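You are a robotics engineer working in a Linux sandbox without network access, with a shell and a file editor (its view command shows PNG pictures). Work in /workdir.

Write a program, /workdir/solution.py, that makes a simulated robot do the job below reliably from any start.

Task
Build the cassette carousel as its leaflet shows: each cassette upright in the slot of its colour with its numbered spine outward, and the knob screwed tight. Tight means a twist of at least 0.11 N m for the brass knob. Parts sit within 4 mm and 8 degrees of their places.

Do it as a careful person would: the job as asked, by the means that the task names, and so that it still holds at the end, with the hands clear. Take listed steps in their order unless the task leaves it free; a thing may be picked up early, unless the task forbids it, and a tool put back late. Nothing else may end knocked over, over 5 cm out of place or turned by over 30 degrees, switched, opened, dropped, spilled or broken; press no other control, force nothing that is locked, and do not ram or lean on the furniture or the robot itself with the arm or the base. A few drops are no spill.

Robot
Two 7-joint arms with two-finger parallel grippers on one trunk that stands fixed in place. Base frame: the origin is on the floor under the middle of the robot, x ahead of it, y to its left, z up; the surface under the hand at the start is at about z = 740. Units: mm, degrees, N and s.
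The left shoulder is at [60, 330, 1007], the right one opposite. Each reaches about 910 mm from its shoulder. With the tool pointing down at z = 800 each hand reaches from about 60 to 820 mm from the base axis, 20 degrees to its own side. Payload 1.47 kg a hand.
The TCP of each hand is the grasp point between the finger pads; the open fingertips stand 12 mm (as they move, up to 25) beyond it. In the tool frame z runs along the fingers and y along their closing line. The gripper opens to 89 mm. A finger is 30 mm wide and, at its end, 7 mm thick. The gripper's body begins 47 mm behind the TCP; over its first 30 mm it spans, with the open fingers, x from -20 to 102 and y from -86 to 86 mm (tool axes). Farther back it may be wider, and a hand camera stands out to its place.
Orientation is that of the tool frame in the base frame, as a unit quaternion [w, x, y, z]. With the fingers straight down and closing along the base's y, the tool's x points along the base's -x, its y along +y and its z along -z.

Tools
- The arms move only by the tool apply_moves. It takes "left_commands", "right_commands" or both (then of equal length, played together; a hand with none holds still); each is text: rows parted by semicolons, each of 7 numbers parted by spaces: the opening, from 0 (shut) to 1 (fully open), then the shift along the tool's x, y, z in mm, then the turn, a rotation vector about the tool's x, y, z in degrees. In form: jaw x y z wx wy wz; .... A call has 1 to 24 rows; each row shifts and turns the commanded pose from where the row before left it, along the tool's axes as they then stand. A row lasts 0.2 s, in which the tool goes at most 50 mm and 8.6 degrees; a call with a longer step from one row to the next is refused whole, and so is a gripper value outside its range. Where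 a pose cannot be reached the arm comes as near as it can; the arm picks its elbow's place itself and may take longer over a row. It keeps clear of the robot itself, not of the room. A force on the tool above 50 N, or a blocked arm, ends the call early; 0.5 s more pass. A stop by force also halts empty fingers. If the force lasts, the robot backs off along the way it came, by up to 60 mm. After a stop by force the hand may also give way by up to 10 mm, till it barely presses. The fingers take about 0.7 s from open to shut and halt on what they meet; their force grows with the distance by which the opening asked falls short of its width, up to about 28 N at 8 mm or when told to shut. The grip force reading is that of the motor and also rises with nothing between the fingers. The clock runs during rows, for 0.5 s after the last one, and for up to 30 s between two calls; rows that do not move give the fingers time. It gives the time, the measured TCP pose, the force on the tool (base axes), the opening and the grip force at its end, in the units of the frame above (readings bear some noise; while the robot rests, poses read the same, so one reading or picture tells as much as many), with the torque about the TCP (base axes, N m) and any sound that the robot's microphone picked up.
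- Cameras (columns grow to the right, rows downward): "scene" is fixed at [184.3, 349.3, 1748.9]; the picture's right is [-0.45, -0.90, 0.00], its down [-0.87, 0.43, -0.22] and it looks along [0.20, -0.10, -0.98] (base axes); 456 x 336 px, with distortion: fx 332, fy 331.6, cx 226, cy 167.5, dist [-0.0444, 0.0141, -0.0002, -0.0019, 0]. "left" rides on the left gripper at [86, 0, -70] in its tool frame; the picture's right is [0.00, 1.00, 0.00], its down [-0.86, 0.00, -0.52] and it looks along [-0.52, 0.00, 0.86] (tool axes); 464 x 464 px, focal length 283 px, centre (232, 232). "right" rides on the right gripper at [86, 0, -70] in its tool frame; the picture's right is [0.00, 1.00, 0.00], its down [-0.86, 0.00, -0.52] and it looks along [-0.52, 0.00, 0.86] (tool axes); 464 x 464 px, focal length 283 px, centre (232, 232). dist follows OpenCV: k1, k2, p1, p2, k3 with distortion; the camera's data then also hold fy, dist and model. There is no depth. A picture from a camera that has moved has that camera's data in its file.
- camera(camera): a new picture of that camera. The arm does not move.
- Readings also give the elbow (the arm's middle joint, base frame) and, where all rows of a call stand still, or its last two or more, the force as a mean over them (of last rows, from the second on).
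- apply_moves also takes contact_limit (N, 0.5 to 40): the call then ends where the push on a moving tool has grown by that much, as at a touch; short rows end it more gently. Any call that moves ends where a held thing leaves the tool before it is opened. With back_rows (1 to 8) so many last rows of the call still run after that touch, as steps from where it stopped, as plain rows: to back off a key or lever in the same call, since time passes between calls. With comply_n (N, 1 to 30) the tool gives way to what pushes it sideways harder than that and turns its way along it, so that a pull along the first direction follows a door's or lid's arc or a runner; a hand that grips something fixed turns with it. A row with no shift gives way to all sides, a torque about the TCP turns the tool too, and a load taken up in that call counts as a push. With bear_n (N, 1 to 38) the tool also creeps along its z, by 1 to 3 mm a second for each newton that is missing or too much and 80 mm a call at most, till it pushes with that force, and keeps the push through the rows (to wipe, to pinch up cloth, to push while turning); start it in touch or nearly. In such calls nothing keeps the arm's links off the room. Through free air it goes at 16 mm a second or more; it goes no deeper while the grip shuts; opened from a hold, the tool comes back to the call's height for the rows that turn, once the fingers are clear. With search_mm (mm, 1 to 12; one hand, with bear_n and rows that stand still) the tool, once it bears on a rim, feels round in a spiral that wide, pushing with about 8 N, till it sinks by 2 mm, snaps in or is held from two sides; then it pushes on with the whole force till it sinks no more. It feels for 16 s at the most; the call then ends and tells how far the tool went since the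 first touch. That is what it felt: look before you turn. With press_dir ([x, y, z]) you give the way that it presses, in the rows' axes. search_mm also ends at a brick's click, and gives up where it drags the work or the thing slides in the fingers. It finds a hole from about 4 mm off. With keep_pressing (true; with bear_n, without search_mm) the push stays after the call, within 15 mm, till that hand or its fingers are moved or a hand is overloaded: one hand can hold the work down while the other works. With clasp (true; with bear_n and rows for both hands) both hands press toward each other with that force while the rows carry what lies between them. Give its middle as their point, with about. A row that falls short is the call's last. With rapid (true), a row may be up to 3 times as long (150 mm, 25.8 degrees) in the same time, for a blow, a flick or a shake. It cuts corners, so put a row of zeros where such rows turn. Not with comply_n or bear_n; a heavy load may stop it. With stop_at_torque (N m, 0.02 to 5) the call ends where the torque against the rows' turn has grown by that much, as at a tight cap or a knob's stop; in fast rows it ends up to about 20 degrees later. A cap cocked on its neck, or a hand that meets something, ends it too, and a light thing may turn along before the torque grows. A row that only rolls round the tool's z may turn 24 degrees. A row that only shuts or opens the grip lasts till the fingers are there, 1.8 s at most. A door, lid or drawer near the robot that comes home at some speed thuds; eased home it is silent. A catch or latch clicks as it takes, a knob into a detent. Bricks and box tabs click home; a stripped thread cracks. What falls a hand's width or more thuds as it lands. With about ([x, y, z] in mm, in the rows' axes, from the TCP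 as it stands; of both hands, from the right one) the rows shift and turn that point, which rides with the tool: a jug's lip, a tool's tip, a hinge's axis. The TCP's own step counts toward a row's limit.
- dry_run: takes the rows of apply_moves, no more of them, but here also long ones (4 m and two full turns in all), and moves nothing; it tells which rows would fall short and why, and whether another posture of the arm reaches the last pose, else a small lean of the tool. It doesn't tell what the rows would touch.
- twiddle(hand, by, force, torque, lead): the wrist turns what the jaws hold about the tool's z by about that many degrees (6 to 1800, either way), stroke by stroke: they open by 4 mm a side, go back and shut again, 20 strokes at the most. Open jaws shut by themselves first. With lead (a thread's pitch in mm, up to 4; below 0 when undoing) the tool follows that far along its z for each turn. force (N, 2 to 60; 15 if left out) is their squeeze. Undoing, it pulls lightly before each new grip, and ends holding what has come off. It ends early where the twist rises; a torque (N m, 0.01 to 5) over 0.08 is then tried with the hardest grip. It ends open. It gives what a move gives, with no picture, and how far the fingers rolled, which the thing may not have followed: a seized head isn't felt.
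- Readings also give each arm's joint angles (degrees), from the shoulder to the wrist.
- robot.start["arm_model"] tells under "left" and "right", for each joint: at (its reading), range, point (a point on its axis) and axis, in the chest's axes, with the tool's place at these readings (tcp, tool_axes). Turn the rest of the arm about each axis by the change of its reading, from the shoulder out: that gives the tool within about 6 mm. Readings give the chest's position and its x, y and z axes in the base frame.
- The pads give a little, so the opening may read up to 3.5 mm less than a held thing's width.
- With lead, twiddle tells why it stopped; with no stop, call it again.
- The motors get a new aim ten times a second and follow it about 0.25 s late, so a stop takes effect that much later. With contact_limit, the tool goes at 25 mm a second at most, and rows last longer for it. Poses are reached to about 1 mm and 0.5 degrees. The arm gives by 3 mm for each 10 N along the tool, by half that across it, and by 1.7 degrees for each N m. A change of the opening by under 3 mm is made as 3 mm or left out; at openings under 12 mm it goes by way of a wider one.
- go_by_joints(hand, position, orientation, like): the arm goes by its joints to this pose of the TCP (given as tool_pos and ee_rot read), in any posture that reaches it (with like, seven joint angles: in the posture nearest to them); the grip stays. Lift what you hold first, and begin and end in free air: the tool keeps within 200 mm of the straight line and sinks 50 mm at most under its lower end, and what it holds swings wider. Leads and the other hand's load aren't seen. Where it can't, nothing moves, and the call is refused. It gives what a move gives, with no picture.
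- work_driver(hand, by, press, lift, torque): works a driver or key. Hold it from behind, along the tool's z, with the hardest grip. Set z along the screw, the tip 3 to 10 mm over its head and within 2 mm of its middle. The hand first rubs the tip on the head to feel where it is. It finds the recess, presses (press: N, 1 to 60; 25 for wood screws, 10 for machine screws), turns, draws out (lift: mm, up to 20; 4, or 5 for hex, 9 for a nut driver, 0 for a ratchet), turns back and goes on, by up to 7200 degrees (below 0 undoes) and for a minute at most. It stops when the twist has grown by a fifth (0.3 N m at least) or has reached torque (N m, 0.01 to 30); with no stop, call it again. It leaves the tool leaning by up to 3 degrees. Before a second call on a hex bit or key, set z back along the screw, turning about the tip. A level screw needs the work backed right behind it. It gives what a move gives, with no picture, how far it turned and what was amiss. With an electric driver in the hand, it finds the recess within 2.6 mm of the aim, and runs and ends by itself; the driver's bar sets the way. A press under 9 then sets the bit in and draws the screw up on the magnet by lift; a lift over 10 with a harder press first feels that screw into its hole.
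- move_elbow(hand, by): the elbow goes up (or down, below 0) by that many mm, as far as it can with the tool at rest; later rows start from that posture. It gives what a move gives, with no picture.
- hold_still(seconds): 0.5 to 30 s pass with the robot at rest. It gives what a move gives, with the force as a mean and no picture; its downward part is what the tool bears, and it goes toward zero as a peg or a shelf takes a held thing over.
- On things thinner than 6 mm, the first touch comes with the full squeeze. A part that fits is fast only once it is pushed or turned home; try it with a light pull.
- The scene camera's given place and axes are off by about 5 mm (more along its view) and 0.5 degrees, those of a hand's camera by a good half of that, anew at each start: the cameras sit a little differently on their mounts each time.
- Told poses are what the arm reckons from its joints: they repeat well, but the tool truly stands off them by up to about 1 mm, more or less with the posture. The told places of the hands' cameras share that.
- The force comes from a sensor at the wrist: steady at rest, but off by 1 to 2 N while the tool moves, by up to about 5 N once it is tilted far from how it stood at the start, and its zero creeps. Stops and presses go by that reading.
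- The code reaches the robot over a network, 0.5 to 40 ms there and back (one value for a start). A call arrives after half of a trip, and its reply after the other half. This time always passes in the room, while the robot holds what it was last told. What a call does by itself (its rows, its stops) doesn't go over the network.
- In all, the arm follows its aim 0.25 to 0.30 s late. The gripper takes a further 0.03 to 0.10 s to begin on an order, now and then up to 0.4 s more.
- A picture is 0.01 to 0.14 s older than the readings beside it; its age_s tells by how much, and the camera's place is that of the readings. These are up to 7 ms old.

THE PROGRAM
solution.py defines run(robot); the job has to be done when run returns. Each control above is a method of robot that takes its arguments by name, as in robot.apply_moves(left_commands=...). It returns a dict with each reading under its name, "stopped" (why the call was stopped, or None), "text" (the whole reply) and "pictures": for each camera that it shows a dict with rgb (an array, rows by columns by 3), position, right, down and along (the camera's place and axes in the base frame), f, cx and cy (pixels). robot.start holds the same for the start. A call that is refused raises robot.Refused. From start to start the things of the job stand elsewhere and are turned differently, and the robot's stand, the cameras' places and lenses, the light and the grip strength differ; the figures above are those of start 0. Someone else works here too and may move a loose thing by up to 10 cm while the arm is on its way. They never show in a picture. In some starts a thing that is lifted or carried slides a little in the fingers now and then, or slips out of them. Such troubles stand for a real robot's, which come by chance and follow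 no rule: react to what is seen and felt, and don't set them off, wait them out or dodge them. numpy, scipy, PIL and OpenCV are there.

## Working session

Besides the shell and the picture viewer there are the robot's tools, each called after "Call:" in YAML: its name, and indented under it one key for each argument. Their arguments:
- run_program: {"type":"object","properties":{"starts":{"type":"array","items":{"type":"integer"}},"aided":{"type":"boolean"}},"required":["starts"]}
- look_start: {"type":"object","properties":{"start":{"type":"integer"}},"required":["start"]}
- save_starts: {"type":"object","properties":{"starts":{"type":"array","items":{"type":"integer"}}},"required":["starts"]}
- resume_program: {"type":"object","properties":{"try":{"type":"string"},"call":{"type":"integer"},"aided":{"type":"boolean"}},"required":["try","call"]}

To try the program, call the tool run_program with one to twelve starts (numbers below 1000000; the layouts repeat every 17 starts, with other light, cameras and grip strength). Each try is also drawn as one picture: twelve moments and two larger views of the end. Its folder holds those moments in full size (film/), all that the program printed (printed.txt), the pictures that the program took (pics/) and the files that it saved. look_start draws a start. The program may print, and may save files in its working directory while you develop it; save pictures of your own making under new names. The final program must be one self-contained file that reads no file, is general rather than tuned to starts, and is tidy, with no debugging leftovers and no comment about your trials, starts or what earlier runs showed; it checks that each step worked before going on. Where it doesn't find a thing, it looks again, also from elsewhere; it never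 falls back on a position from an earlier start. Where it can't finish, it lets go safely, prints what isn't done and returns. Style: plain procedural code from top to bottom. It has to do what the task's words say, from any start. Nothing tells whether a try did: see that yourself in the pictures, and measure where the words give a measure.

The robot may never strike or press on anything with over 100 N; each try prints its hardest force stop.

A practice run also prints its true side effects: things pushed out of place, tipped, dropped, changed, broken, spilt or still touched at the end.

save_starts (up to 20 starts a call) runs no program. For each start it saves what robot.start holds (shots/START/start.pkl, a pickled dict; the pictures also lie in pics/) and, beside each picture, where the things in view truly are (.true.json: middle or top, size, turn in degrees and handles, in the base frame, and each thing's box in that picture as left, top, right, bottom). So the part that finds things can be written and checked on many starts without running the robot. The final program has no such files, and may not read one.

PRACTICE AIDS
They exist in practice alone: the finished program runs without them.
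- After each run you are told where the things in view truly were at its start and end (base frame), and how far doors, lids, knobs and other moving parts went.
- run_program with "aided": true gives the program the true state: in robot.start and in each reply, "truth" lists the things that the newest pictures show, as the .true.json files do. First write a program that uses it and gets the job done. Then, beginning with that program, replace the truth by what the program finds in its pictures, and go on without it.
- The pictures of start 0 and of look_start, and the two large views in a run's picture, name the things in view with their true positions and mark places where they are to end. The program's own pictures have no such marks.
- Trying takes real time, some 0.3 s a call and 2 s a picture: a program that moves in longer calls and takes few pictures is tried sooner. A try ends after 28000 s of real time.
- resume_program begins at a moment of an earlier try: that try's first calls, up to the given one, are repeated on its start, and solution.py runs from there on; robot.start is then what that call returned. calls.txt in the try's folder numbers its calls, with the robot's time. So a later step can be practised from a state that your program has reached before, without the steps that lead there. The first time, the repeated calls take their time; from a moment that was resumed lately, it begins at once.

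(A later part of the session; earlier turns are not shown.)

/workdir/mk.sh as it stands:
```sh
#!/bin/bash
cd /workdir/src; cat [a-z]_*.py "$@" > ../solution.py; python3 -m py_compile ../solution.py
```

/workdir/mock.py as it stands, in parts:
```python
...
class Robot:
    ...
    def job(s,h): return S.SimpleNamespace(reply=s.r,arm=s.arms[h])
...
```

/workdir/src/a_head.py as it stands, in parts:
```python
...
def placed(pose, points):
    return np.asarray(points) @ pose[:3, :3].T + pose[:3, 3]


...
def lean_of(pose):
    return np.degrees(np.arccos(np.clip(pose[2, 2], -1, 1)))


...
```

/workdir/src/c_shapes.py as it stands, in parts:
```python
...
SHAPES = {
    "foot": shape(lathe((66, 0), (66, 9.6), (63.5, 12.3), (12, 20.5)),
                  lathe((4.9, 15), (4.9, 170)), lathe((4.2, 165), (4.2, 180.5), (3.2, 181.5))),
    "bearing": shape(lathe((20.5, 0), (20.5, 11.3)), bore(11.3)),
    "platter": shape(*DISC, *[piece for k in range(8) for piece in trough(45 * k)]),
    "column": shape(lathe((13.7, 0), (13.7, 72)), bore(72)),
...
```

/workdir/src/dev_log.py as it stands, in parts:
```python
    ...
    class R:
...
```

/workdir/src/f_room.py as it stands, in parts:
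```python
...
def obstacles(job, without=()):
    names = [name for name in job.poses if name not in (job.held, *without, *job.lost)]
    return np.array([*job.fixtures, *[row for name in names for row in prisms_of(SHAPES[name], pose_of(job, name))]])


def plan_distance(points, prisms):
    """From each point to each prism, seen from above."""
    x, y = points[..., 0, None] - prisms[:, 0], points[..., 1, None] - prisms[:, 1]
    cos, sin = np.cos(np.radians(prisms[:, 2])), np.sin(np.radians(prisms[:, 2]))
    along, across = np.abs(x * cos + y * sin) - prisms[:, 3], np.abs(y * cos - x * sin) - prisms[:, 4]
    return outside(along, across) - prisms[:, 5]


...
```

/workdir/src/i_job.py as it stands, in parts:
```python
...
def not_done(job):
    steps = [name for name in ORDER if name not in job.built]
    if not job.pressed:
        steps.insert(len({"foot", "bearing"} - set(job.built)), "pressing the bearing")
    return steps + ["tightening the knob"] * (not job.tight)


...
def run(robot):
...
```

```bash
cd /workdir && cat src/i_job.py src/dev_log.py mock.py
```

```text
# ---------------------------------------------------------------- the leaflet's steps

KNOB_TWIST = 0.2               # N m; well over the 0.11 that counts as tight
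SMALL_PARTS = ("bearing", "column", "crown", "knob")


def place_for_foot(job):
    """Where the foot should be carried to be within easy reach with room for the platter; None if it can stay."""
    here = job.poses["foot"][:3, 3]
    spots = np.vstack([here, grid(here[:2] - 160, here[:2] + 160, 5)])
    reach = np.linalg.norm((spots - job.arm.shoulder)[:, :2], axis=1)
    fixed = obstacles(job, ["foot", *job.built, *SMALL_PARTS])
    tall = obstacles(job, ["foot", "platter", *job.built, *SMALL_PARTS])
    tall = tall[tall[:, 6] > TABLE + 30]
    spare = np.min([plan_distance(spots, tall).min(1) - 120, 668 - reach, reach - 330], axis=0)
    log("foot", here, "spare", spare[0], "reach", reach[0])
    if spare[0] > -10 * ("platter" in job.built):
        return None
    ways = here + (spots - here) * np.linspace(0.25, 1, 4)[:, None, None]
    small = np.vstack([fixed, *[prisms_of(SHAPES[name], job.poses[name]) for name in SMALL_PARTS if name not in job.built]])
    worth = np.minimum(spare, 8) - 0.1 * np.linalg.norm(spots - here, axis=1) - 100 * ~on_table(job, spots, 50)
    worth += 3 * np.minimum(plan_distance(ways, fixed).min((0, 2)) - 72, 0) - 4 * (plan_distance(ways, small).min((0, 2)) < 74)
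    return spots[np.argmax(worth)] if np.argmax(worth) else None


def carry_foot(job, spot):
    """Lift the foot a little by its spindle and stand it on this spot, first clearing small parts out of its way."""
    here = job.poses["foot"][:3, 3]
    way = [*(here + spot)[:2] / 2, azimuth(spot - here), np.linalg.norm(spot - here) / 2, 0, shape_of(job, "foot").radius, TABLE]
    for name in SMALL_PARTS:
        if name not in job.built and plan_distance(placed(job.poses[name], SHAPES[name].corners), np.array([way])).min() < 6:
            return restand(job, name, [way, [*spot[:2], 0, 0, 0, 108, TABLE]])
    stance = plan_grasp(job, "foot", [0, 10, 20, 30, 40, 50])
    if stance is None:
        raise Trouble("the hand can't get at the foot")
    if pick(job, "foot", stance, GRIPS["foot"][0]):
        go(job, holding_at(job, pose_at(spot + 10 * UP), [stance[3]])[0], 5, contact_limit=8)
        shift(job, -16 * UP, 1.5, contact_limit=6)
        let_go(job)
        job.poses["foot"] = pose_at([*job.poses["foot"][:2, 3], TABLE], azimuth(job.poses["foot"][:3, 0]))
        relocate(job, "foot")


def make_room(job):
    """See that the foot stands well, and that the platter won't come to hide a small part."""
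    for _ in range(6):
        spot = place_for_foot(job)
        if spot is None:
            break
        carry_foot(job, spot)
    for name in () if "platter" in job.built else SMALL_PARTS[1:]:
        near = apart(job.poses[name], job.poses["foot"]) < 180
        if near and plan_grasp(job, name, [0], [finished_bulk(job)]) is None:
            restand(job, name)


def press_down(job, point, bottom):
    """Push down till a point of the tool is at this height or the push grows too hard; gives the height.

    Under load the arm strays outward, so each step also leans against that.
    """
    rest, start = reading(job, "wrist_force"), placed(measured_pose(job), point)
    outward, leaned = level(bearing_from(job.arm, start)), np.zeros(3)
    for _ in range(70):
        here, force = placed(measured_pose(job), point), reading(job, "wrist_force") - rest
        log("    press", here - start * [1, 1, 0], force)
        if here[2] < bottom or force[2] > (34 if here[2] < bottom + 5 else 43):
            break
        way = 4 if here[2] < TABLE + SEATS["platter"][2, 3] + 6 or force[2] > 34 else 8
        strayed = here - start - np.clip(here - start, -1, 1)
        lean = (0.12 * force - 0.5 * strayed - 0.15 * way * outward * (1 < force[2] < 20)) * [1, 1, 0]
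        leaned = np.zeros(3) if shift(job, lean - way * UP, 4) else leaned + lean
    shift(job, (0.55 * force[2] + 3) * UP - leaned, 8)
    return here[2]


def seat_bearing(job):
    """The bearing is a tight fit: the fingertips press it down, astride the spindle."""
    set_gap(job, 23)
    seated = TABLE + SEATS["platter"][2, 3]
    for tilts, point, top, bottom in (([0], [0, 0, 25.3], STUD_TOP + 6, STUD_TOP - 55),
                                      ([-42, -46], [14, 0, 24.5], STUD_TOP - 45, seated - 3)):
        for _ in range(4):
            axis = job.poses["foot"][:3, 3] * [1, 1, 0]
            options = stances_with(point, axis + max(bottom, seated) * UP, ALL_ROUND, tilts)
            way = choose(job, with_lift(options, STUD_TOP + 25 - bottom), 23, obstacles(job, ["bearing"]))
            if way is None:
                raise Trouble("the hand can't get at the bearing to press it")
            travel(job, way[1])
            if relocate(job, "foot")[0]:
                break
        axis = job.poses["foot"][:3, 3] * [1, 1, 0]
        for height in (STUD_TOP + 12, top):
            go(job, stances_with(point, axis + height * UP, way[0, 3:4], way[0, 4:5])[0], 5, contact_limit=5)
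        height = press_down(job, point, bottom)
        go(job, stances_with(point, axis + (STUD_TOP + 25) * UP, way[0, 3:4], way[0, 4:5])[0], 20)
    if abs(height - seated) > 3:
        raise Trouble("the bearing doesn't go all the way down")
    job.pressed = True


def turn_platter(job, angle):
    """Turn the platter by a slot or a cassette that the open fingers take between them."""
    for _ in range(4):
        foot, ways, gaps = job.poses["foot"], [], []
        for colour in SLOTS:
            width, radius, low = (16.6, 72, 127) if colour in job.built else (23.6, 80, 43)
            outward = azimuth((foot @ SEATS[colour])[:3, 0])
            place = foot[:3, 3] + radius * level(outward) + (low + 4) * UP
            starts = stances_with([0, 0, fingertip(width)], place, [outward, outward + 180], [0, 12, -12])
            ends = swung(starts, foot[:3, 3], angle)
            ways.append(np.stack([starts, raised(starts, 60), swung(starts, foot[:3, 3], angle / 2), ends, raised(ends, 60)], 1))
            gaps.append(width + 5)
        on_carousel = obstacles(job, [name for name in job.poses if name not in job.built])[len(job.fixtures):]
        found = [(way, gap) for gap in sorted(set(gaps)) for way in [choose(
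            job, np.vstack([w for w, g in zip(ways, gaps) if g == gap]), gap, obstacles(job, job.built), beside=on_carousel)]
            if way is not None]
        if not found:
            raise Trouble("the hand can't get at the platter to turn it")
        way, gap = found[0]
        set_gap(job, gap)
        travel(job, way[1])
        if relocate(job, "foot")[0]:
            break
    axis = job.poses["foot"][:3, 3]
    start = swung(way[0], foot[:3, 3], azimuth(job.poses["foot"][:3, 0]) - azimuth(foot[:3, 0]))
    start[:3] += axis - foot[:3, 3]
    go(job, raised(start, 28))
    go(job, start, 4, contact_limit=4)
    follow(job, [swung(start, axis, part) for part in np.linspace(0, angle, int(abs(angle) / 3) + 2)[1:]], contact_limit=10)
    job.poses["foot"] = spun(job.poses["foot"], stance_now(job)[3] - start[3])
    go(job, raised(stance_now(job), 60), 15)
    relocate(job, "foot")


def take(job, name):
    """Take a part so that it can be put in, first turning the platter or standing the part elsewhere if need be."""
    for _ in range(10):
        stance = plan_grasp(job, name, tilts_for(job, name))
        slot = azimuth((job.poses["foot"] @ SEATS[name])[:3, 0])
        turn = wrap(bearing_from(job.arm, job.poses["foot"][:3, 3]) + 205 - slot)
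        if stance is not None:
            if pick(job, name, stance, GRIPS[name][0]):
                return
        elif name in SLOTS and abs(turn) > 15 and plan_grasp(job, name, CASSETTE_TILTS) is not None:
            turn_platter(job, np.clip(turn, -60, 60))
        else:
            restand(job, name)
    raise Trouble(f"the {name} can't be brought to its place")


def inspect(job):
    """Look at the carousel from above; a part that isn't in its place counts as lost."""
    set_gap(job, FULL_GAP)
    views = look_at(job, job.poses["foot"][:3, 3] + 130 * UP, 290, (-110, 0, 110), tilt=10)
    fit, pose = best_guess(job, "foot", views, 130)
    log("  inspect foot", fit, apart(pose, job.poses["foot"]))
    if fit < 0.4:
        raise Trouble("the carousel isn't where it was")
    job.poses["foot"] = pose
    for name in [name for name in job.built if name in (*SLOTS, "crown", "knob")]:
        seat = pose_of(job, name)
        fit, pose = refine(SHAPES[name], seat, views, [1.5, 1.5, 2, 0, 0, 2 * (name in SLOTS)], blockers=blockers_for(job, name))
        log("  inspect", name, fit, (pose - seat)[:3, 3])
        if fit < LIKELY or apart(pose, seat) > 4 or name in SLOTS and not has_colour(views, name, pose):
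            job.built.remove(name)
            job.lost.add(name)
            job.poses[name] = seat
    if job.lost:
        raise Trouble(f"not in its place: {', '.join(job.lost)}")


def screw_down(job):
    """Turn the knob between the fingers till the twist rises, and leave it. Gives how far it turned, or None if it never held."""
    job.held, rolled = None, 0
    for _ in range(5):
        stopped = call(job, "twiddle", hand=job.arm.hand, by=720, force=15, torque=KNOB_TWIST, lead=1.25)
        rolled += abs(job.reply["fingers rolled"])
        log("  twiddle", (measured_pose(job) @ job.grip)[2, 3], stopped, rolled, reading(job, "torque"))
        if stopped:
            break
    job.arm.gap = None
    set_gap(job, open_gap(GRIPS["knob"][0]))
    go(job, raised(stance_now(job), 40), 15)
    return rolled if stopped and "rose to the torque" in stopped else None


def try_knob(job):
    """See that everything is in place, and that the knob holds against a fresh grip."""
    inspect(job)
    gap = open_gap(GRIPS["knob"][0])
    set_gap(job, gap)
    way = choose(job, with_lift(grasps("knob", pose_of(job, "knob"), ALL_ROUND, [0]), 50), gap, obstacles(job), spare=-4)
    if way is None:
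        raise Trouble("the hand can't get at the knob")
    travel(job, way[1])
    if relocate(job, "foot")[0]:
        go(job, grasps("knob", pose_of(job, "knob"), way[0, 3:4], [0])[0], 5, contact_limit=5)
        rolled = screw_down(job)
        if rolled is None:
            raise Trouble("the knob turns without growing tight")
        job.tight = rolled < 180


def fit_part(job, name):
    make_room(job)
    if name == "crown":
        inspect(job)
    if name != "foot":
        take(job, name)
        put_in(job)
    if name == "knob":
        screw_down(job)
    elif name != "foot":
        let_go(job)
    if name == "platter":
        job.poses["foot"] = pose_at(job.poses["foot"][:3, 3], azimuth(job.poses["platter"][:3, 0]))
    job.built.append(name)


def not_done(job):
    steps = [name for name in ORDER if name not in job.built]
    if not job.pressed:
        steps.insert(len({"foot", "bearing"} - set(job.built)), "pressing the bearing")
    return steps + ["tightening the knob"] * (not job.tight)


def empty_hand(job):
    if job.held == "foot":
        shift(job, -16 * UP, 1.5, contact_limit=6)
        let_go(job)
        job.poses["foot"] = pose_at([*job.poses["foot"][:2, 3], TABLE], azimuth(job.poses["foot"][:3, 0]))
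    elif job.held:
        set_down(job)
    withdraw(job)


def build(job):
    """Take the steps in their order. After any trouble, empty the hand, see how things lie and try the step again."""
    troubles, upset = {}, False
    while not_done(job) and max(troubles.values(), default=0) < 6:
        step = not_done(job)[0]
        try:
            if upset:
                empty_hand(job)
                take_stock(job)
                step, upset = not_done(job)[0], False
            log("==", step, job.reply["time"])
            if step in ORDER:
                fit_part(job, step)
            elif job.pressed:
                try_knob(job)
            else:
                seat_bearing(job)
        except Trouble as trouble:
            print(f"At {step}: {trouble}.")
            log("TROUBLE", trouble)
            troubles[step], upset = troubles.get(step, 0) + 1, True


def park(job):
    """Raise the arm and take it to its own side."""
    now = stance_now(job)
    goal = np.array([440, 400 * job.arm.outboard, TABLE + 360, now[3], 0, 0])
    goal[3] += wrap(bearing_from(job.arm, goal) - bearing_from(job.arm, now))
    follow(job, [raised(now, goal[2] - now[2]), goal], 40)


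def run(robot):
    job = SimpleNamespace(robot=robot, reply=robot.start, arm=arm_of(robot.start, "right"), lens=np.zeros(6),
                          poses={}, built=[], lost=set(), fixtures=[], table=None, tints={},
                          held=None, width=0.0, grip=None, pressed=False, tight=False)
    try:
        park(job)
        job.arm = arm_of(robot.start, "left")
        survey(job)
        build(job)
        empty_hand(job)
    except Trouble as trouble:
        print(f"Stopped: {trouble}.")
        log("STOPPED", trouble)
    print(f"Not done: {', '.join(not_done(job))}." if not_done(job) else "The carousel is built and its knob is tight.")
    log("DONE", not_done(job))


import pickle, time
_t0 = time.time()
def log(*a):
    open("log.txt", "a").write(" ".join(np.array2string(np.round(np.asarray(v, float), 2 if np.abs(v).max() < 3 else 1), max_line_width=300, suppress_small=True) if isinstance(v, (np.ndarray, float, np.floating)) else str(v) for v in a) + "\n")
_n = [0, 0]
def _things(reply):
    t = reply.get('truth'); return t['things'] if isinstance(t, dict) else t
def _short(n): return n.replace('carousel ', '').replace('brass ', '').split()[0]
_cam = {}
def keep(job, picture):
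    p = dict(picture); rgb = p.pop('rgb')
    p['png'] = cv2.imencode('.png', rgb)[1].tobytes(); p['tag'] = ''; p['cam'] = job.arm.hand
    p['read'] = {k: v for k, v in job.reply.items() if k not in ('pictures', 'text', 'truth', 'arm_model')}
    p['truth'] = _things(_cam['last']); p['job'] = {k: getattr(job, k) for k in ('lens', 'poses', 'built', 'lost', 'fixtures', 'held', 'width', 'grip', 'tints')}
    pickle.dump(p, open('p%03d.pkl' % _n[0], 'wb'))
    tr = [f"{_short(a['name'])} {a['centre']} y{a['yaw']} t{a['tilt']} z{a['foot_top_z']}" for a in p['truth'] or [] if _short(a['name']) in ((job.held, *job.lost) if job.held or job.lost else ())]
    log('  pic', _n[0], 'call', _n[1], *tr); _n[0] += 1; _n[1] += 1
def trace(job, control, arguments):
    _n[1] += 1
    r = job.reply
    if r['stopped']: log('    !', control, 'call', _n[1], r['stopped'].split('):')[-1][:45], reading(job, 'wrist_force'))
    for line in r['text'].splitlines():
        if 'sound' in line.lower() or 'microphone' in line.lower(): log('    SOUND', line[:150])
    if r['stopped'] and 'left the tool' in r['stopped']: open('texts.txt', 'a').write(r['text'] + '\n\n')
    open('trace.txt', 'a').write(f"{_n[1]} {r['time']} {time.time() - _t0:.0f} {control} {reading(job, 'tool_pos')} {reading(job, 'wrist_force')} gap {reading(job, 'finger_gap')} J {reading(job, 'joint angles')}\n")
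_run = run
def run(robot):
    camera = robot.camera
    def spy(**k):
        _cam['last'] = camera(**k); return _cam['last']
    class R:
        Refused = robot.Refused; start = robot.start; camera = staticmethod(spy)
        def __getattr__(s, n): return getattr(robot, n)
    try: _run(R())
    except Exception:
        import traceback; log(traceback.format_exc()); print(traceback.format_exc()[-600:])
import sys,pickle,numpy as np,time,os
import solution as S
from ds import short,tpose
L=pickle.load(open('lay.pkl','rb')); OUT=[]
S.log=lambda *a: OUT.append(' '.join(str(np.round(v,1)) if isinstance(v,(np.ndarray,float,np.floating)) else str(v) for v in a))
S.trace=lambda *a:None
class Robot:
    class Refused(Exception): pass
    def __init__(s,k):
        s.start=pickle.load(open(f'shots/{k}/start.pkl','rb')); s.r=dict(s.start); s.arms={h:S.arm_of(s.start,h) for h in('left','right')}; s.n=0; s.r['stopped']=None; s.r['text']='rose to the torque'
    def put(s,h,T,q):
        x,y,z,w=S.Rotation.from_matrix(T[:3,:3]).as_quat(); s.r[h+'_tool_pos']=T[:3,3].copy(); s.r[h+'_ee_rot']=[w,x,y,z]; s.r[h+'_joint angles']=q; s.n+=1; s.r['time']=s.n; return dict(s.r)
    def job(s,h): return S.SimpleNamespace(reply=s.r,arm=s.arms[h])
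    def apply_moves(s,left_commands=None,right_commands=None,**k):
        h='left' if left_commands else 'right'; T=S.measured_pose(s.job(h))
        for row in (left_commands or right_commands).split(';'):
            v=np.array(row.split(),float); assert np.linalg.norm(v[1:4])<=50 and np.linalg.norm(v[4:])<=8.6,v
            D=np.eye(4); D[:3,3]=v[1:4]; D[:3,:3]=S.Rotation.from_rotvec(v[4:],degrees=True).as_matrix(); T=T@D
        s.r[h+'_finger_gap']=max(v[0]*89,s.width if v[0]==0 else 0); q=np.array(s.r[h+'_joint angles'],float)
        s.put(h,T,q); st=S.stance_now(s.job(h)); q,room=S.postures(s.arms[h],st[None],q[None])
        if room[0]<-6 and h=='left': OUT.append(f'WARN reach {np.round(st)} {np.round(q[0])} {room[0]:.0f}')
        return s.put(h,T,q[0])
    def go_by_joints(s,hand,position,orientation,like):
        T=np.eye(4); T[:3,3]=position; w,x,y,z=orientation; T[:3,:3]=S.Rotation.from_quat([x,y,z,w]).as_matrix(); return s.put(hand,T,np.array(like))
    def twiddle(s,**k): return {**s.r,'stopped':'rose to the torque','fingers rolled':20}
def layout(k,seed):
    d={short(n):a for n,a in L[k].items()}; P={n:tpose(d[n]) for n in S.ORDER if n in d}
    for n,(a,dx,dy) in dict(orange=('teal',0,46),purple=('teal',0,92),green=('teal',0,138),yellow=('teal',104,0),blue=('teal',104,46),red=('teal',104,92)).items(): P[n]=S.pose_at([dx,dy,0])@P[a]
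    rack=S.pose_at(np.mean([P[c][:3,3] for c in S.SLOTS],0)*[1,1,0]+[0,0,740])
    lf={0:(610,151,-3),7:(646,121,2),8:(923,66,3)}.get(k,(rack[0,3]+205,P['foot'][1,3]-10,0))
    return P,rack,S.pose_at([lf[0],lf[1],740],lf[2])
def run(k,seed=0):
    R=Robot(k); OUT.clear()
    def survey(job):
        R.j=job; P,rack,leaf=layout(k,seed); R.edge=rack[0,3]-235; job.poses=P; job.fixtures=S.fixtures(leaf,rack,P['platter'],job.arm.shoulder); job.table=S.Delaunay(np.vstack([S.placed(p,S.SHAPES[n].corners[::7])[:,:2] for n,p in P.items()]))
        if 0<seed<10:
            g=np.random.default_rng(seed*100+k); n=g.choice(['foot','platter','bearing','column','crown','knob'])
            for _ in range(200):
                p=S.pose_at(S.level(g.uniform(0,360))*g.uniform(50,100))@P[n]
                if S.plan_distance(p[:3,3],S.obstacles(job,[n])).min()>S.SHAPES[n].radius+5 and p[0,3]>rack[0,3]-235+S.SHAPES[n].radius*.5: P[n]=p; OUT.append(f'MOVED {n} {np.round(p[:2,3])}'); break
            P['platter']=P['platter']@S.pose_at([0,0,0],g.uniform(0,360))
        st=np.array([450,130,1040,-30,0.,0]); S.swing_to(job,S.postures(job.arm,st[None])[0][0])
    S.survey=survey
    S.look=lambda job:S.SimpleNamespace(tool=S.measured_pose(job))
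    def rel(job,name): return True,S.look(job)
    pk=getattr(S,'_pk',S.pick); S._pk=pk
    def pick(job,name,stance,width): R.width=width; return pk(job,name,stance,width)
    S.pick=pick; S.inspect=lambda job:S.look_at(job,job.poses['foot'][:3,3]+130*S.UP,290,(-110,0,110),tilt=10); S.take_stock=lambda job:None
    def search(job,name,spots):
        p=job.poses[name]; S.set_gap(job,89); OUT.append(f'VIEWS {len(S.look_at(job,spots[0],270,(-120,0,120),tilt=0))}')
        if name in S.EITHER_WAY_UP and S.lean_of(p)>90: p=p@S.pose_at(S.SHAPES[name].height*S.UP,0,180)
        if S.lean_of(p)<(62 if name in('crown','bearing') else 15): p=S.pose_at([*S.middle_of(name,p)[:2],740],S.azimuth(p[:3,0]))
        job.poses[name]=S.pose_at([0,0,740-S.placed(p,S.SHAPES[name].corners)[:,2].min()])@p
    S.search=search
    fp=getattr(S,'_fp',S.fit_part); S._fp=fp
    def fit_part(job,name):
        if name in R.drops:
            R.drops.remove(name); g=R.g; m=S.SHAPES[name]
            for _ in range(300):
                if name in S.SLOTS: o=[S.pose_at([0,0,0],0,0,90),S.pose_at([0,0,0],0,0,90),S.pose_at([0,0,0],0,90),S.pose_at([0,0,0],0,180)][g.integers(4)]
                else: o=S.pose_at([0,0,0],0,g.choice(dict(column=[90],knob=[74,90,180],crown=[180],bearing=[90])[name]))
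                p=S.pose_at([0,0,0],g.uniform(0,360))@o@S.pose_at(-m.height/2*S.UP); c=S.placed(p,m.corners)
                p=S.pose_at([*(job.poses[name][:2,3]+g.normal(0,90,2)),740-c[:,2].min()])@p; c=S.placed(p,m.edges[:,0])
                if S.plan_distance(c,S.obstacles(job,[name])).min()>0 and p[0,3]>R.edge+25: break
            job.poses[name]=p; OUT.append(f'DROP {name} {np.round(S.middle_of(name,p))} {S.lean_of(p):.0f}')
        fp(job,name)
    S.fit_part=fit_part; R.g=np.random.default_rng(seed*100+k); R.drops=list(R.g.choice(S.SLOTS,2,replace=False))+[R.g.choice(['column','column','knob','knob','crown','bearing'])] if seed>=10 else []
    S.relocate=rel; S.refine=lambda m,p,*a,**k:(1.,p); S.check_grip=lambda *a:True; S.blockers_for=lambda *a:[]
    def sink(job,seat,entry): S.shift(job,[0,0,seat-S.pose_of(job,job.held)[2,3]],20); OUT.append(f'SEAT {job.held} {np.round(S.stance_now(job))}'); return seat,np.zeros(2)
    def press(job,point,bottom): b=max(bottom,772); S.shift(job,[0,0,b-S.placed(S.measured_pose(job),point)[2]],20); return b
    S.sink=sink; S.press_down=press; R.width=0
    tp=getattr(S,'_tp',S.turn_platter); S._tp=tp
    def turn(job,a): OUT.append(f'TURN {a:.0f}'); tp(job,a)
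    S.turn_platter=turn
    so=sys.stdout; sys.stdout=open(os.devnull,'w'); t=time.time()
    try: S._run(R)
    finally: sys.stdout=so
    least=[float(l.split()[-1]) for l in OUT if 'least' in l]
    print(k,seed,'calls',R.n,f'{time.time()-t:.0f}s','least',min(least,default=0),'via',sum('via 2' in l for l in OUT),[l for l in OUT if l.startswith(('WARN','STOP','MOVED','TROUBLE'))][:4],OUT[-1],'turns',[l[5:] for l in OUT if l.startswith('TURN')],
      're',' '.join(l.split()[1][:3]+':'+l.split('[')[1].split(']')[0].split()[4].rstrip('.')+'>'+l.split()[-3]+'/'+l.split()[-5] for l in OUT if 'regrasp' in l),flush=True)
if __name__=='__main__':
    seed=int(sys.argv[1])
    for k in map(int,sys.argv[2:]) if len(sys.argv)>2 else range(17): run(k,seed)
    if len(sys.argv)==3: open('v/mock.txt','w').write('\n'.join(OUT))
```

```bash
cd /workdir && ./mk.sh dev_log.py && export OMP_NUM_THREADS=1 OPENBLAS_NUM_THREADS=1 && (python3 mock.py 0 > v/m0.txt 2>&1 & python3 mock.py 10 > v/m10.txt 2>&1; wait); cat v/m0.txt; echo; cat v/m10.txt
```

```text
0 0 calls 573 16s least 18.9 via 0 [] DONE [] turns ['-60'] re kno:-20>-20.0/0
1 0 calls 680 23s least 18.5 via 0 [] DONE [] turns ['-60', '-60', '60', '60', '60'] re col:30>30.0/0 cro:0>0.0/0
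2 0 calls 584 15s least 19.9 via 1 [] DONE [] turns ['-60'] re kno:30>30.0/0
3 0 calls 559 10s least 19.9 via 0 [] DONE [] turns ['60', '60', '60', '60'] re 
4 0 calls 776 31s least 18.8 via 1 [] DONE [] turns ['-60'] re cro:0>0.0/0 cro:0>0.0/0 cro:-10>-10.0/0 tea:-20>-20.0/0 kno:40>40.0/0
5 0 calls 550 10s least 19.5 via 0 [] DONE [] turns ['-60', '-60'] re 
6 0 calls 580 11s least 19.6 via 0 [] DONE [] turns ['-60', '-60', '60', '60', '60'] re 
7 0 calls 552 9s least 19.9 via 0 [] DONE [] turns ['-60', '-60'] re 
8 0 calls 656 17s least 19.9 via 0 [] DONE [] turns ['60', '60', '60', '60', '60'] re kno:30>30.0/0
9 0 calls 614 18s least 18.8 via 0 [] DONE [] turns ['-60', '-60', '60', '60', '60'] re kno:0>0.0/0
10 0 calls 515 9s least 19.1 via 0 [] DONE [] turns [] re 
11 0 calls 593 12s least 8.9 via 0 [] DONE [] turns ['-60', '60', '60', '60'] re 
12 0 calls 668 18s least 19.9 via 1 [] DONE [] turns ['-60', '-60', '60', '60', '60', '60'] re kno:-20>-20.0/0
13 0 calls 636 15s least 14.9 via 0 [] DONE [] turns ['60', '60', '60', '60', '60', '60'] re kno:-20>-20.0/0
14 0 calls 515 9s least 19.8 via 0 [] DONE [] turns [] re 
15 0 calls 647 14s least 19.0 via 0 [] DONE [] turns ['-60', '-60', '60', '60', '60'] re kno:40>40.0/0
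16 0 calls 634 16s least 19.8 via 0 [] DONE [] turns ['-60', '-60', '-60', '-60'] re col:40>40.0/0

0 10 calls 880 29s least 18.9 via 0 [] DONE [] turns ['-60'] re kno:-20>-20.0/0 ora:-20>-20.0/90 ora:-30>60.0/0 tea:-40>50.0/-90 tea:-30>60.0/0 kno:60>-30.0/90 kno:60>-30.0/0
1 10 calls 876 30s least 12.1 via 1 [] DONE [] turns ['-60', '-60', '60', '60', '60'] re col:30>30.0/0 cro:0>0.0/0 col:50>-40.0/-180 pur:-40>50.0/-90 pur:50>-40.0/0 tea:0>90.0/0
2 10 calls 2761 88s least 20.4 via 0 ["TROUBLE the green can't be brought to its place", "TROUBLE the green can't be brought to its place", "TROUBLE the green can't be brought to its place", "TROUBLE the green can't be brought to its place"] DONE ['green', 'yellow', 'orange', 'red', 'pink', 'purple', 'blue', 'teal', 'crown', 'knob', 'tightening the knob'] turns [] re gre:-30>60.0/-90 gre:20>20.0/-90 gre:20>20.0/-90 gre:20>20.0/-90 gre:20>20.0/-90 gre:20>20.0/-90 gre:20>20.0/-90 gre:20>20.0/-90 gre:20>20.0/-90 gre:20>20.0/-90 gre:20>20.0/-90 gre:20>20.0/-90 gre:20>20.0/-90 gre:20>20.0/-90 gre:20>20.0/-90 gre:20>20.0/-90 gre:20>20.0/-90 gre:20>20.0/-90 gre:20>20.0/-90 gre:20>20.0/-90 gre:20>20.0/-90 gre:20>20.0/-90 gre:20>20.0/-90 gre:20>20.0/-90 gre:20>20.0/-90 gre:20>20.0/-90 gre:20>20.0/-90 gre:20>20.0/-90 gre:20>20.0/-90 gre:20>20.0/-90 gre:20>20.0/-90 gre:20>20.0/-90 gre:20>20.0/-90 gre:20>20.0/-90 gre:20>20.0/-90 gre:20>20.0/-90 gre:20>20.0/-90 gre:20>20.0/-90 gre:20>20.0/-90 gre:20>20.0/-90 gre:20>20.0/-90 gre:20>20.0/-90 gre:20>20.0/-90 gre:20>20.0/-90 gre:20>20.0/-90 gre:20>20.0/-90 gre:20>20.0/-90 gre:20>20.0/-90 gre:20>20.0/-90 gre:20>20.0/-90 gre:20>20.0/-90 gre:20>20.0/-90 gre:20>20.0/-90 gre:20>20.0/-90 gre:20>20.0/-90 gre:20>20.0/-90 gre:20>20.0/-90 gre:20>20.0/-90 gre:20>20.0/-90 gre:20>20.0/-90
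3 10 calls 707 16s least 19.9 via 0 [] DONE [] turns ['60', '60', '60', '60'] re col:-20>-290.0/-180 yel:-30>60.0/0 ora:-10>80.0/0
4 10 calls 457 24s least 17.7 via 1 ["TROUBLE the hand can't get at the red", "TROUBLE the hand can't get at the red", "TROUBLE the hand can't get at the red", "TROUBLE the hand can't get at the red"] DONE ['red', 'pink', 'purple', 'blue', 'teal', 'crown', 'knob', 'tightening the knob'] turns [] re cro:0>0.0/0 cro:0>0.0/0 cro:-10>-10.0/0 col:50>-40.0/-180
5 10 calls 359 11s least 20.5 via 0 ["TROUBLE the hand can't get at the red", "TROUBLE the hand can't get at the red", "TROUBLE the hand can't get at the red", "TROUBLE the hand can't get at the red"] DONE ['red', 'pink', 'purple', 'blue', 'teal', 'crown', 'knob', 'tightening the knob'] turns [] re bea:0>60.0/-30 gre:40>-50.0/0
6 10 calls 266 8s least 20.5 via 1 ["TROUBLE the hand can't get at the yellow", "TROUBLE the hand can't get at the yellow", "TROUBLE the hand can't get at the yellow", "TROUBLE the hand can't get at the yellow"] DONE ['yellow', 'orange', 'red', 'pink', 'purple', 'blue', 'teal', 'crown', 'knob', 'tightening the knob'] turns ['-60', '-60'] re gre:50>-40.0/0
7 10 calls 496 17s least -9.0 via 8 ['TROUBLE there is no free way for the hand', 'TROUBLE there is no free way for the hand', 'TROUBLE there is no free way for the hand', 'TROUBLE there is no free way for the hand'] DONE ['pink', 'purple', 'blue', 'teal', 'crown', 'knob', 'tightening the knob'] turns ['-60'] re red:0>0.0/90 red:50>-40.0/0 red:0>0.0/0 pin:-40>50.0/-90 pin:-20>70.0/0
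8 10 calls 223 5s least 20.2 via 0 ["TROUBLE the hand can't get at the yellow", "TROUBLE the hand can't get at the yellow", "TROUBLE the hand can't get at the yellow", "TROUBLE the hand can't get at the yellow"] DONE ['yellow', 'orange', 'red', 'pink', 'purple', 'blue', 'teal', 'crown', 'knob', 'tightening the knob'] turns [] re 
9 10 calls 378 16s least 18.8 via 0 ["TROUBLE the hand can't get at the red", "TROUBLE the hand can't get at the red", "TROUBLE the hand can't get at the red", "TROUBLE the hand can't get at the red"] DONE ['red', 'pink', 'purple', 'blue', 'teal', 'crown', 'knob', 'tightening the knob'] turns ['-60', '-60'] re kno:0>0.0/0 col:-20>70.0/0
10 10 calls 262 5s least 19.8 via 0 ["TROUBLE the hand can't get at the red", "TROUBLE the hand can't get at the red", "TROUBLE the hand can't get at the red", "TROUBLE the hand can't get at the red"] DONE ['red', 'pink', 'purple', 'blue', 'teal', 'crown', 'knob', 'tightening the knob'] turns [] re 
11 10 calls 237 6s least 20.4 via 0 ["TROUBLE the hand can't get at the yellow", "TROUBLE the hand can't get at the yellow", "TROUBLE the hand can't get at the yellow", "TROUBLE the hand can't get at the yellow"] DONE ['yellow', 'orange', 'red', 'pink', 'purple', 'blue', 'teal', 'crown', 'knob', 'tightening the knob'] turns ['-60'] re 
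12 10 calls 544 17s least 19.9 via 1 ["TROUBLE the hand can't get at the blue", "TROUBLE the hand can't get at the blue", "TROUBLE the hand can't get at the blue", "TROUBLE the hand can't get at the blue"] DONE ['blue', 'teal', 'crown', 'knob', 'tightening the knob'] turns ['-60', '-60', '60', '60'] re kno:-20>-20.0/0 yel:50>-40.0/0
13 10 calls 2930 89s least 14.9 via 0 ["TROUBLE the orange can't be brought to its place", "TROUBLE the orange can't be brought to its place", "TROUBLE the orange can't be brought to its place", "TROUBLE the orange can't be brought to its place"] DONE ['orange', 'red', 'pink', 'purple', 'blue', 'teal', 'crown', 'knob', 'tightening the knob'] turns ['60'] re kno:-20>-20.0/0 col:-20>-290.0/-180 ora:-40>50.0/-90 ora:20>20.0/-90 ora:20>20.0/-90 ora:20>20.0/-90 ora:20>20.0/-90 ora:20>20.0/-90 ora:20>20.0/-90 ora:20>20.0/-90 ora:20>20.0/-90 ora:20>20.0/-90 ora:20>20.0/-90 ora:20>20.0/-90 ora:20>20.0/-90 ora:20>20.0/-90 ora:20>20.0/-90 ora:20>20.0/-90 ora:20>20.0/-90 ora:20>20.0/-90 ora:20>20.0/-90 ora:20>20.0/-90 ora:20>20.0/-90 ora:20>20.0/-90 ora:20>20.0/-90 ora:20>20.0/-90 ora:20>20.0/-90 ora:20>20.0/-90 ora:20>20.0/-90 ora:20>20.0/-90 ora:20>20.0/-90 ora:20>20.0/-90 ora:20>20.0/-90 ora:20>20.0/-90 ora:20>20.0/-90 ora:20>20.0/-90 ora:20>20.0/-90 ora:20>20.0/-90 ora:20>20.0/-90 ora:20>20.0/-90 ora:20>20.0/-90 ora:20>20.0/-90 ora:20>20.0/-90 ora:20>20.0/-90 ora:20>20.0/-90 ora:20>20.0/-90 ora:20>20.0/-90 ora:20>20.0/-90 ora:20>20.0/-90 ora:20>20.0/-90 ora:20>20.0/-90 ora:20>20.0/-90 ora:20>20.0/-90 ora:20>20.0/-90 ora:20>20.0/-90 ora:20>20.0/-90 ora:20>20.0/-90 ora:20>20.0/-90 ora:20>20.0/-90 ora:20>20.0/-90 ora:20>20.0/-90 ora:20>20.0/-90
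14 10 calls 2747 68s least 20.5 via 0 ["TROUBLE the green can't be brought to its place", "TROUBLE the green can't be brought to its place", "TROUBLE the green can't be brought to its place", "TROUBLE the green can't be brought to its place"] DONE ['green', 'yellow', 'orange', 'red', 'pink', 'purple', 'blue', 'teal', 'crown', 'knob', 'tightening the knob'] turns [] re gre:-30>60.0/-90 gre:10>10.0/-90 gre:10>10.0/-90 gre:10>10.0/-90 gre:10>10.0/-90 gre:10>10.0/-90 gre:10>10.0/-90 gre:10>10.0/-90 gre:10>10.0/-90 gre:10>10.0/-90 gre:10>10.0/-90 gre:10>10.0/-90 gre:10>10.0/-90 gre:10>10.0/-90 gre:10>10.0/-90 gre:10>10.0/-90 gre:10>10.0/-90 gre:10>10.0/-90 gre:10>10.0/-90 gre:10>10.0/-90 gre:10>10.0/-90 gre:10>10.0/-90 gre:10>10.0/-90 gre:10>10.0/-90 gre:10>10.0/-90 gre:10>10.0/-90 gre:10>10.0/-90 gre:10>10.0/-90 gre:10>10.0/-90 gre:10>10.0/-90 gre:10>10.0/-90 gre:10>10.0/-90 gre:10>10.0/-90 gre:10>10.0/-90 gre:10>10.0/-90 gre:10>10.0/-90 gre:10>10.0/-90 gre:10>10.0/-90 gre:10>10.0/-90 gre:10>10.0/-90 gre:10>10.0/-90 gre:10>10.0/-90 gre:10>10.0/-90 gre:10>10.0/-90 gre:10>10.0/-90 gre:10>10.0/-90 gre:10>10.0/-90 gre:10>10.0/-90 gre:10>10.0/-90 gre:10>10.0/-90 gre:10>10.0/-90 gre:10>10.0/-90 gre:10>10.0/-90 gre:10>10.0/-90 gre:10>10.0/-90 gre:10>10.0/-90 gre:10>10.0/-90 gre:10>10.0/-90 gre:10>10.0/-90 gre:10>10.0/-90
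15 10 calls 2665 79s least 19.3 via 0 ["TROUBLE the green can't be brought to its place", "TROUBLE the green can't be brought to its place", "TROUBLE the green can't be brought to its place", "TROUBLE the green can't be brought to its place"] DONE ['green', 'yellow', 'orange', 'red', 'pink', 'purple', 'blue', 'teal', 'crown', 'knob', 'tightening the knob'] turns [] re gre:-20>70.0/-90 gre:20>20.0/-90 gre:20>20.0/-90 gre:20>20.0/-90 gre:20>20.0/-90 gre:20>20.0/-90 gre:20>20.0/-90 gre:20>20.0/-90 gre:20>20.0/-90 gre:20>20.0/-90 gre:20>20.0/-90 gre:20>20.0/-90 gre:20>20.0/-90 gre:20>20.0/-90 gre:20>20.0/-90 gre:20>20.0/-90 gre:20>20.0/-90 gre:20>20.0/-90 gre:20>20.0/-90 gre:20>20.0/-90 gre:20>20.0/-90 gre:20>20.0/-90 gre:20>20.0/-90 gre:20>20.0/-90 gre:20>20.0/-90 gre:20>20.0/-90 gre:20>20.0/-90 gre:20>20.0/-90 gre:20>20.0/-90 gre:20>20.0/-90 gre:20>20.0/-90 gre:20>20.0/-90 gre:20>20.0/-90 gre:20>20.0/-90 gre:20>20.0/-90 gre:20>20.0/-90 gre:20>20.0/-90 gre:20>20.0/-90 gre:20>20.0/-90 gre:20>20.0/-90 gre:20>20.0/-90 gre:20>20.0/-90 gre:20>20.0/-90 gre:20>20.0/-90 gre:20>20.0/-90 gre:20>20.0/-90 gre:20>20.0/-90 gre:20>20.0/-90 gre:20>20.0/-90 gre:20>20.0/-90 gre:20>20.0/-90 gre:20>20.0/-90 gre:20>20.0/-90 gre:20>20.0/-90 gre:20>20.0/-90 gre:20>20.0/-90 gre:20>20.0/-90 gre:20>20.0/-90 gre:20>20.0/-90 gre:20>20.0/-90
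16 10 calls 872 26s least 19.8 via 0 [] DONE [] turns ['-60', '-60', '-60', '-60'] re col:40>40.0/0 ora:-10>80.0/0 tea:-30>60.0/0 tea:0>0.0/0 kno:60>-30.0/90 kno:60>-30.0/0
```

```bash
cd /workdir && python3 - <<'E'
import re
s=open('mock.py').read()
s=s.replace("for l in OUT if 'regrasp' in l),flush=True)","for l in OUT if 'regrasp' in l)[:170],flush=True)\n    return R.j")
s=s.replace("[l for l in OUT if l.startswith(('WARN','STOP','MOVED','TROUBLE'))][:4],OUT[-1]","list(dict.fromkeys(l for l in OUT if l.startswith(('WARN','STOP','MOVED','TROUBLE'))))[:3],OUT[-1][:22]")
s=s.replace("if __name__=='__main__':","""def top(job,label=''):
    import cv2
    im=np.full((480,420,3),255,np.uint8); ys,xs=np.mgrid[:480,:420]; P=np.dstack([1000-2*xs*1.0,0*xs,0*xs]); P[...,0]=120+2*xs; P[...,1]=660-2*ys
    pr=S.obstacles(job); pr=pr[np.argsort(pr[:,6])]
    for p in pr:
        m=S.plan_distance(P,p[None])[...,0]<0; im[m]=np.clip(220-(p[6]-740)*1.1,40,220)
    r=np.hypot(P[...,0]-60,P[...,1]-330); im[(abs(r-620)<1)|(abs(r-780)<1)]=(0,160,0)
    im[(job.table.find_simplex(P[...,:2])<0)&((xs+ys)%8==0)]=(255,200,150)
    for n in job.poses:
        if n not in job.built and (S.lean_of(job.poses[n])>3 or n in job.lost):
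            c=S.placed(job.poses[n],S.SHAPES[n].corners); px=lambda c:np.int32(np.c_[(c[:,0]-120)/2,(660-c[:,1])/2])
            cv2.polylines(im,[cv2.convexHull(px(c))],True,(0,0,255),2); t=px(S.placed(job.poses[n],[[0,0,S.SHAPES[n].height]]))[0]; cv2.circle(im,tuple(map(int,t)),4,(255,0,0),-1)
    cv2.putText(im,label,(5,470),0,.6,(0,0,200),2); return im
def sheet(ims,n=4,f='v/m.png'):
    import cv2
    ims=ims+[ims[0]*0]*(-len(ims)%n); cv2.imwrite(f,np.vstack([np.hstack(ims[i:i+n]) for i in range(0,len(ims),n)]))
if __name__=='__main__':""")
s=s.replace("    for k in map(int,sys.argv[2:]) if len(sys.argv)>2 else range(17): run(k,seed)","""    bad=[]
    for k in map(int,sys.argv[2:]) if len(sys.argv)>2 else range(17):
        j=run(k,seed)
        if S.not_done(j): bad.append(top(j,f'{k} {S.not_done(j)[0]}'))
    if bad: sheet(bad[:12],f=f'v/bad{seed}.png')""")
open('mock.py','w').write(s)
E
sed -i 's/    for _ in range(10):\n        stance = plan_grasp/X/' src/i_job.py
export OMP_NUM_THREADS=1 OPENBLAS_NUM_THREADS=1; python3 mock.py 10 2 4 5 6 7 8 9 10 11 12 13 14 | cut -c1-150
```

```text
2 10 calls 2761 93s least 20.4 via 0 ["TROUBLE the green can't be brought to its place"] DONE ['green', 'yellow turns [] re gre:-30>60.0/-90 gre:20>20
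4 10 calls 457 24s least 17.7 via 1 ["TROUBLE the hand can't get at the red"] DONE ['red', 'pink', ' turns [] re cro:0>0.0/0 cro:0>0.0/0 cro:-10>-10.0
5 10 calls 359 11s least 20.5 via 0 ["TROUBLE the hand can't get at the red"] DONE ['red', 'pink', ' turns [] re bea:0>60.0/-30 gre:40>-50.0/0
6 10 calls 266 8s least 20.5 via 1 ["TROUBLE the hand can't get at the yellow"] DONE ['yellow', 'orang turns ['-60', '-60'] re gre:50>-40.0/0
7 10 calls 496 18s least -9.0 via 8 ['TROUBLE there is no free way for the hand', 'STOPPED there is no free way for the hand'] DONE ['pink', 'purple' 
8 10 calls 223 6s least 20.2 via 0 ["TROUBLE the hand can't get at the yellow"] DONE ['yellow', 'orang turns [] re 
9 10 calls 378 17s least 18.8 via 0 ["TROUBLE the hand can't get at the red"] DONE ['red', 'pink', ' turns ['-60', '-60'] re kno:0>0.0/0 col:-20>70.0/
10 10 calls 262 5s least 19.8 via 0 ["TROUBLE the hand can't get at the red"] DONE ['red', 'pink', ' turns [] re 
11 10 calls 237 6s least 20.4 via 0 ["TROUBLE the hand can't get at the yellow"] DONE ['yellow', 'orang turns ['-60'] re 
12 10 calls 544 19s least 19.9 via 1 ["TROUBLE the hand can't get at the blue"] DONE ['blue', 'teal',  turns ['-60', '-60', '60', '60'] re kno:-20>-20
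13 10 calls 2930 97s least 14.9 via 0 ["TROUBLE the orange can't be brought to its place"] DONE ['orange', 'red', turns ['60'] re kno:-20>-20.0/0 col:
14 10 calls 2747 72s least 20.5 via 0 ["TROUBLE the green can't be brought to its place"] DONE ['green', 'yellow turns [] re gre:-30>60.0/-90 gre:10>1
```

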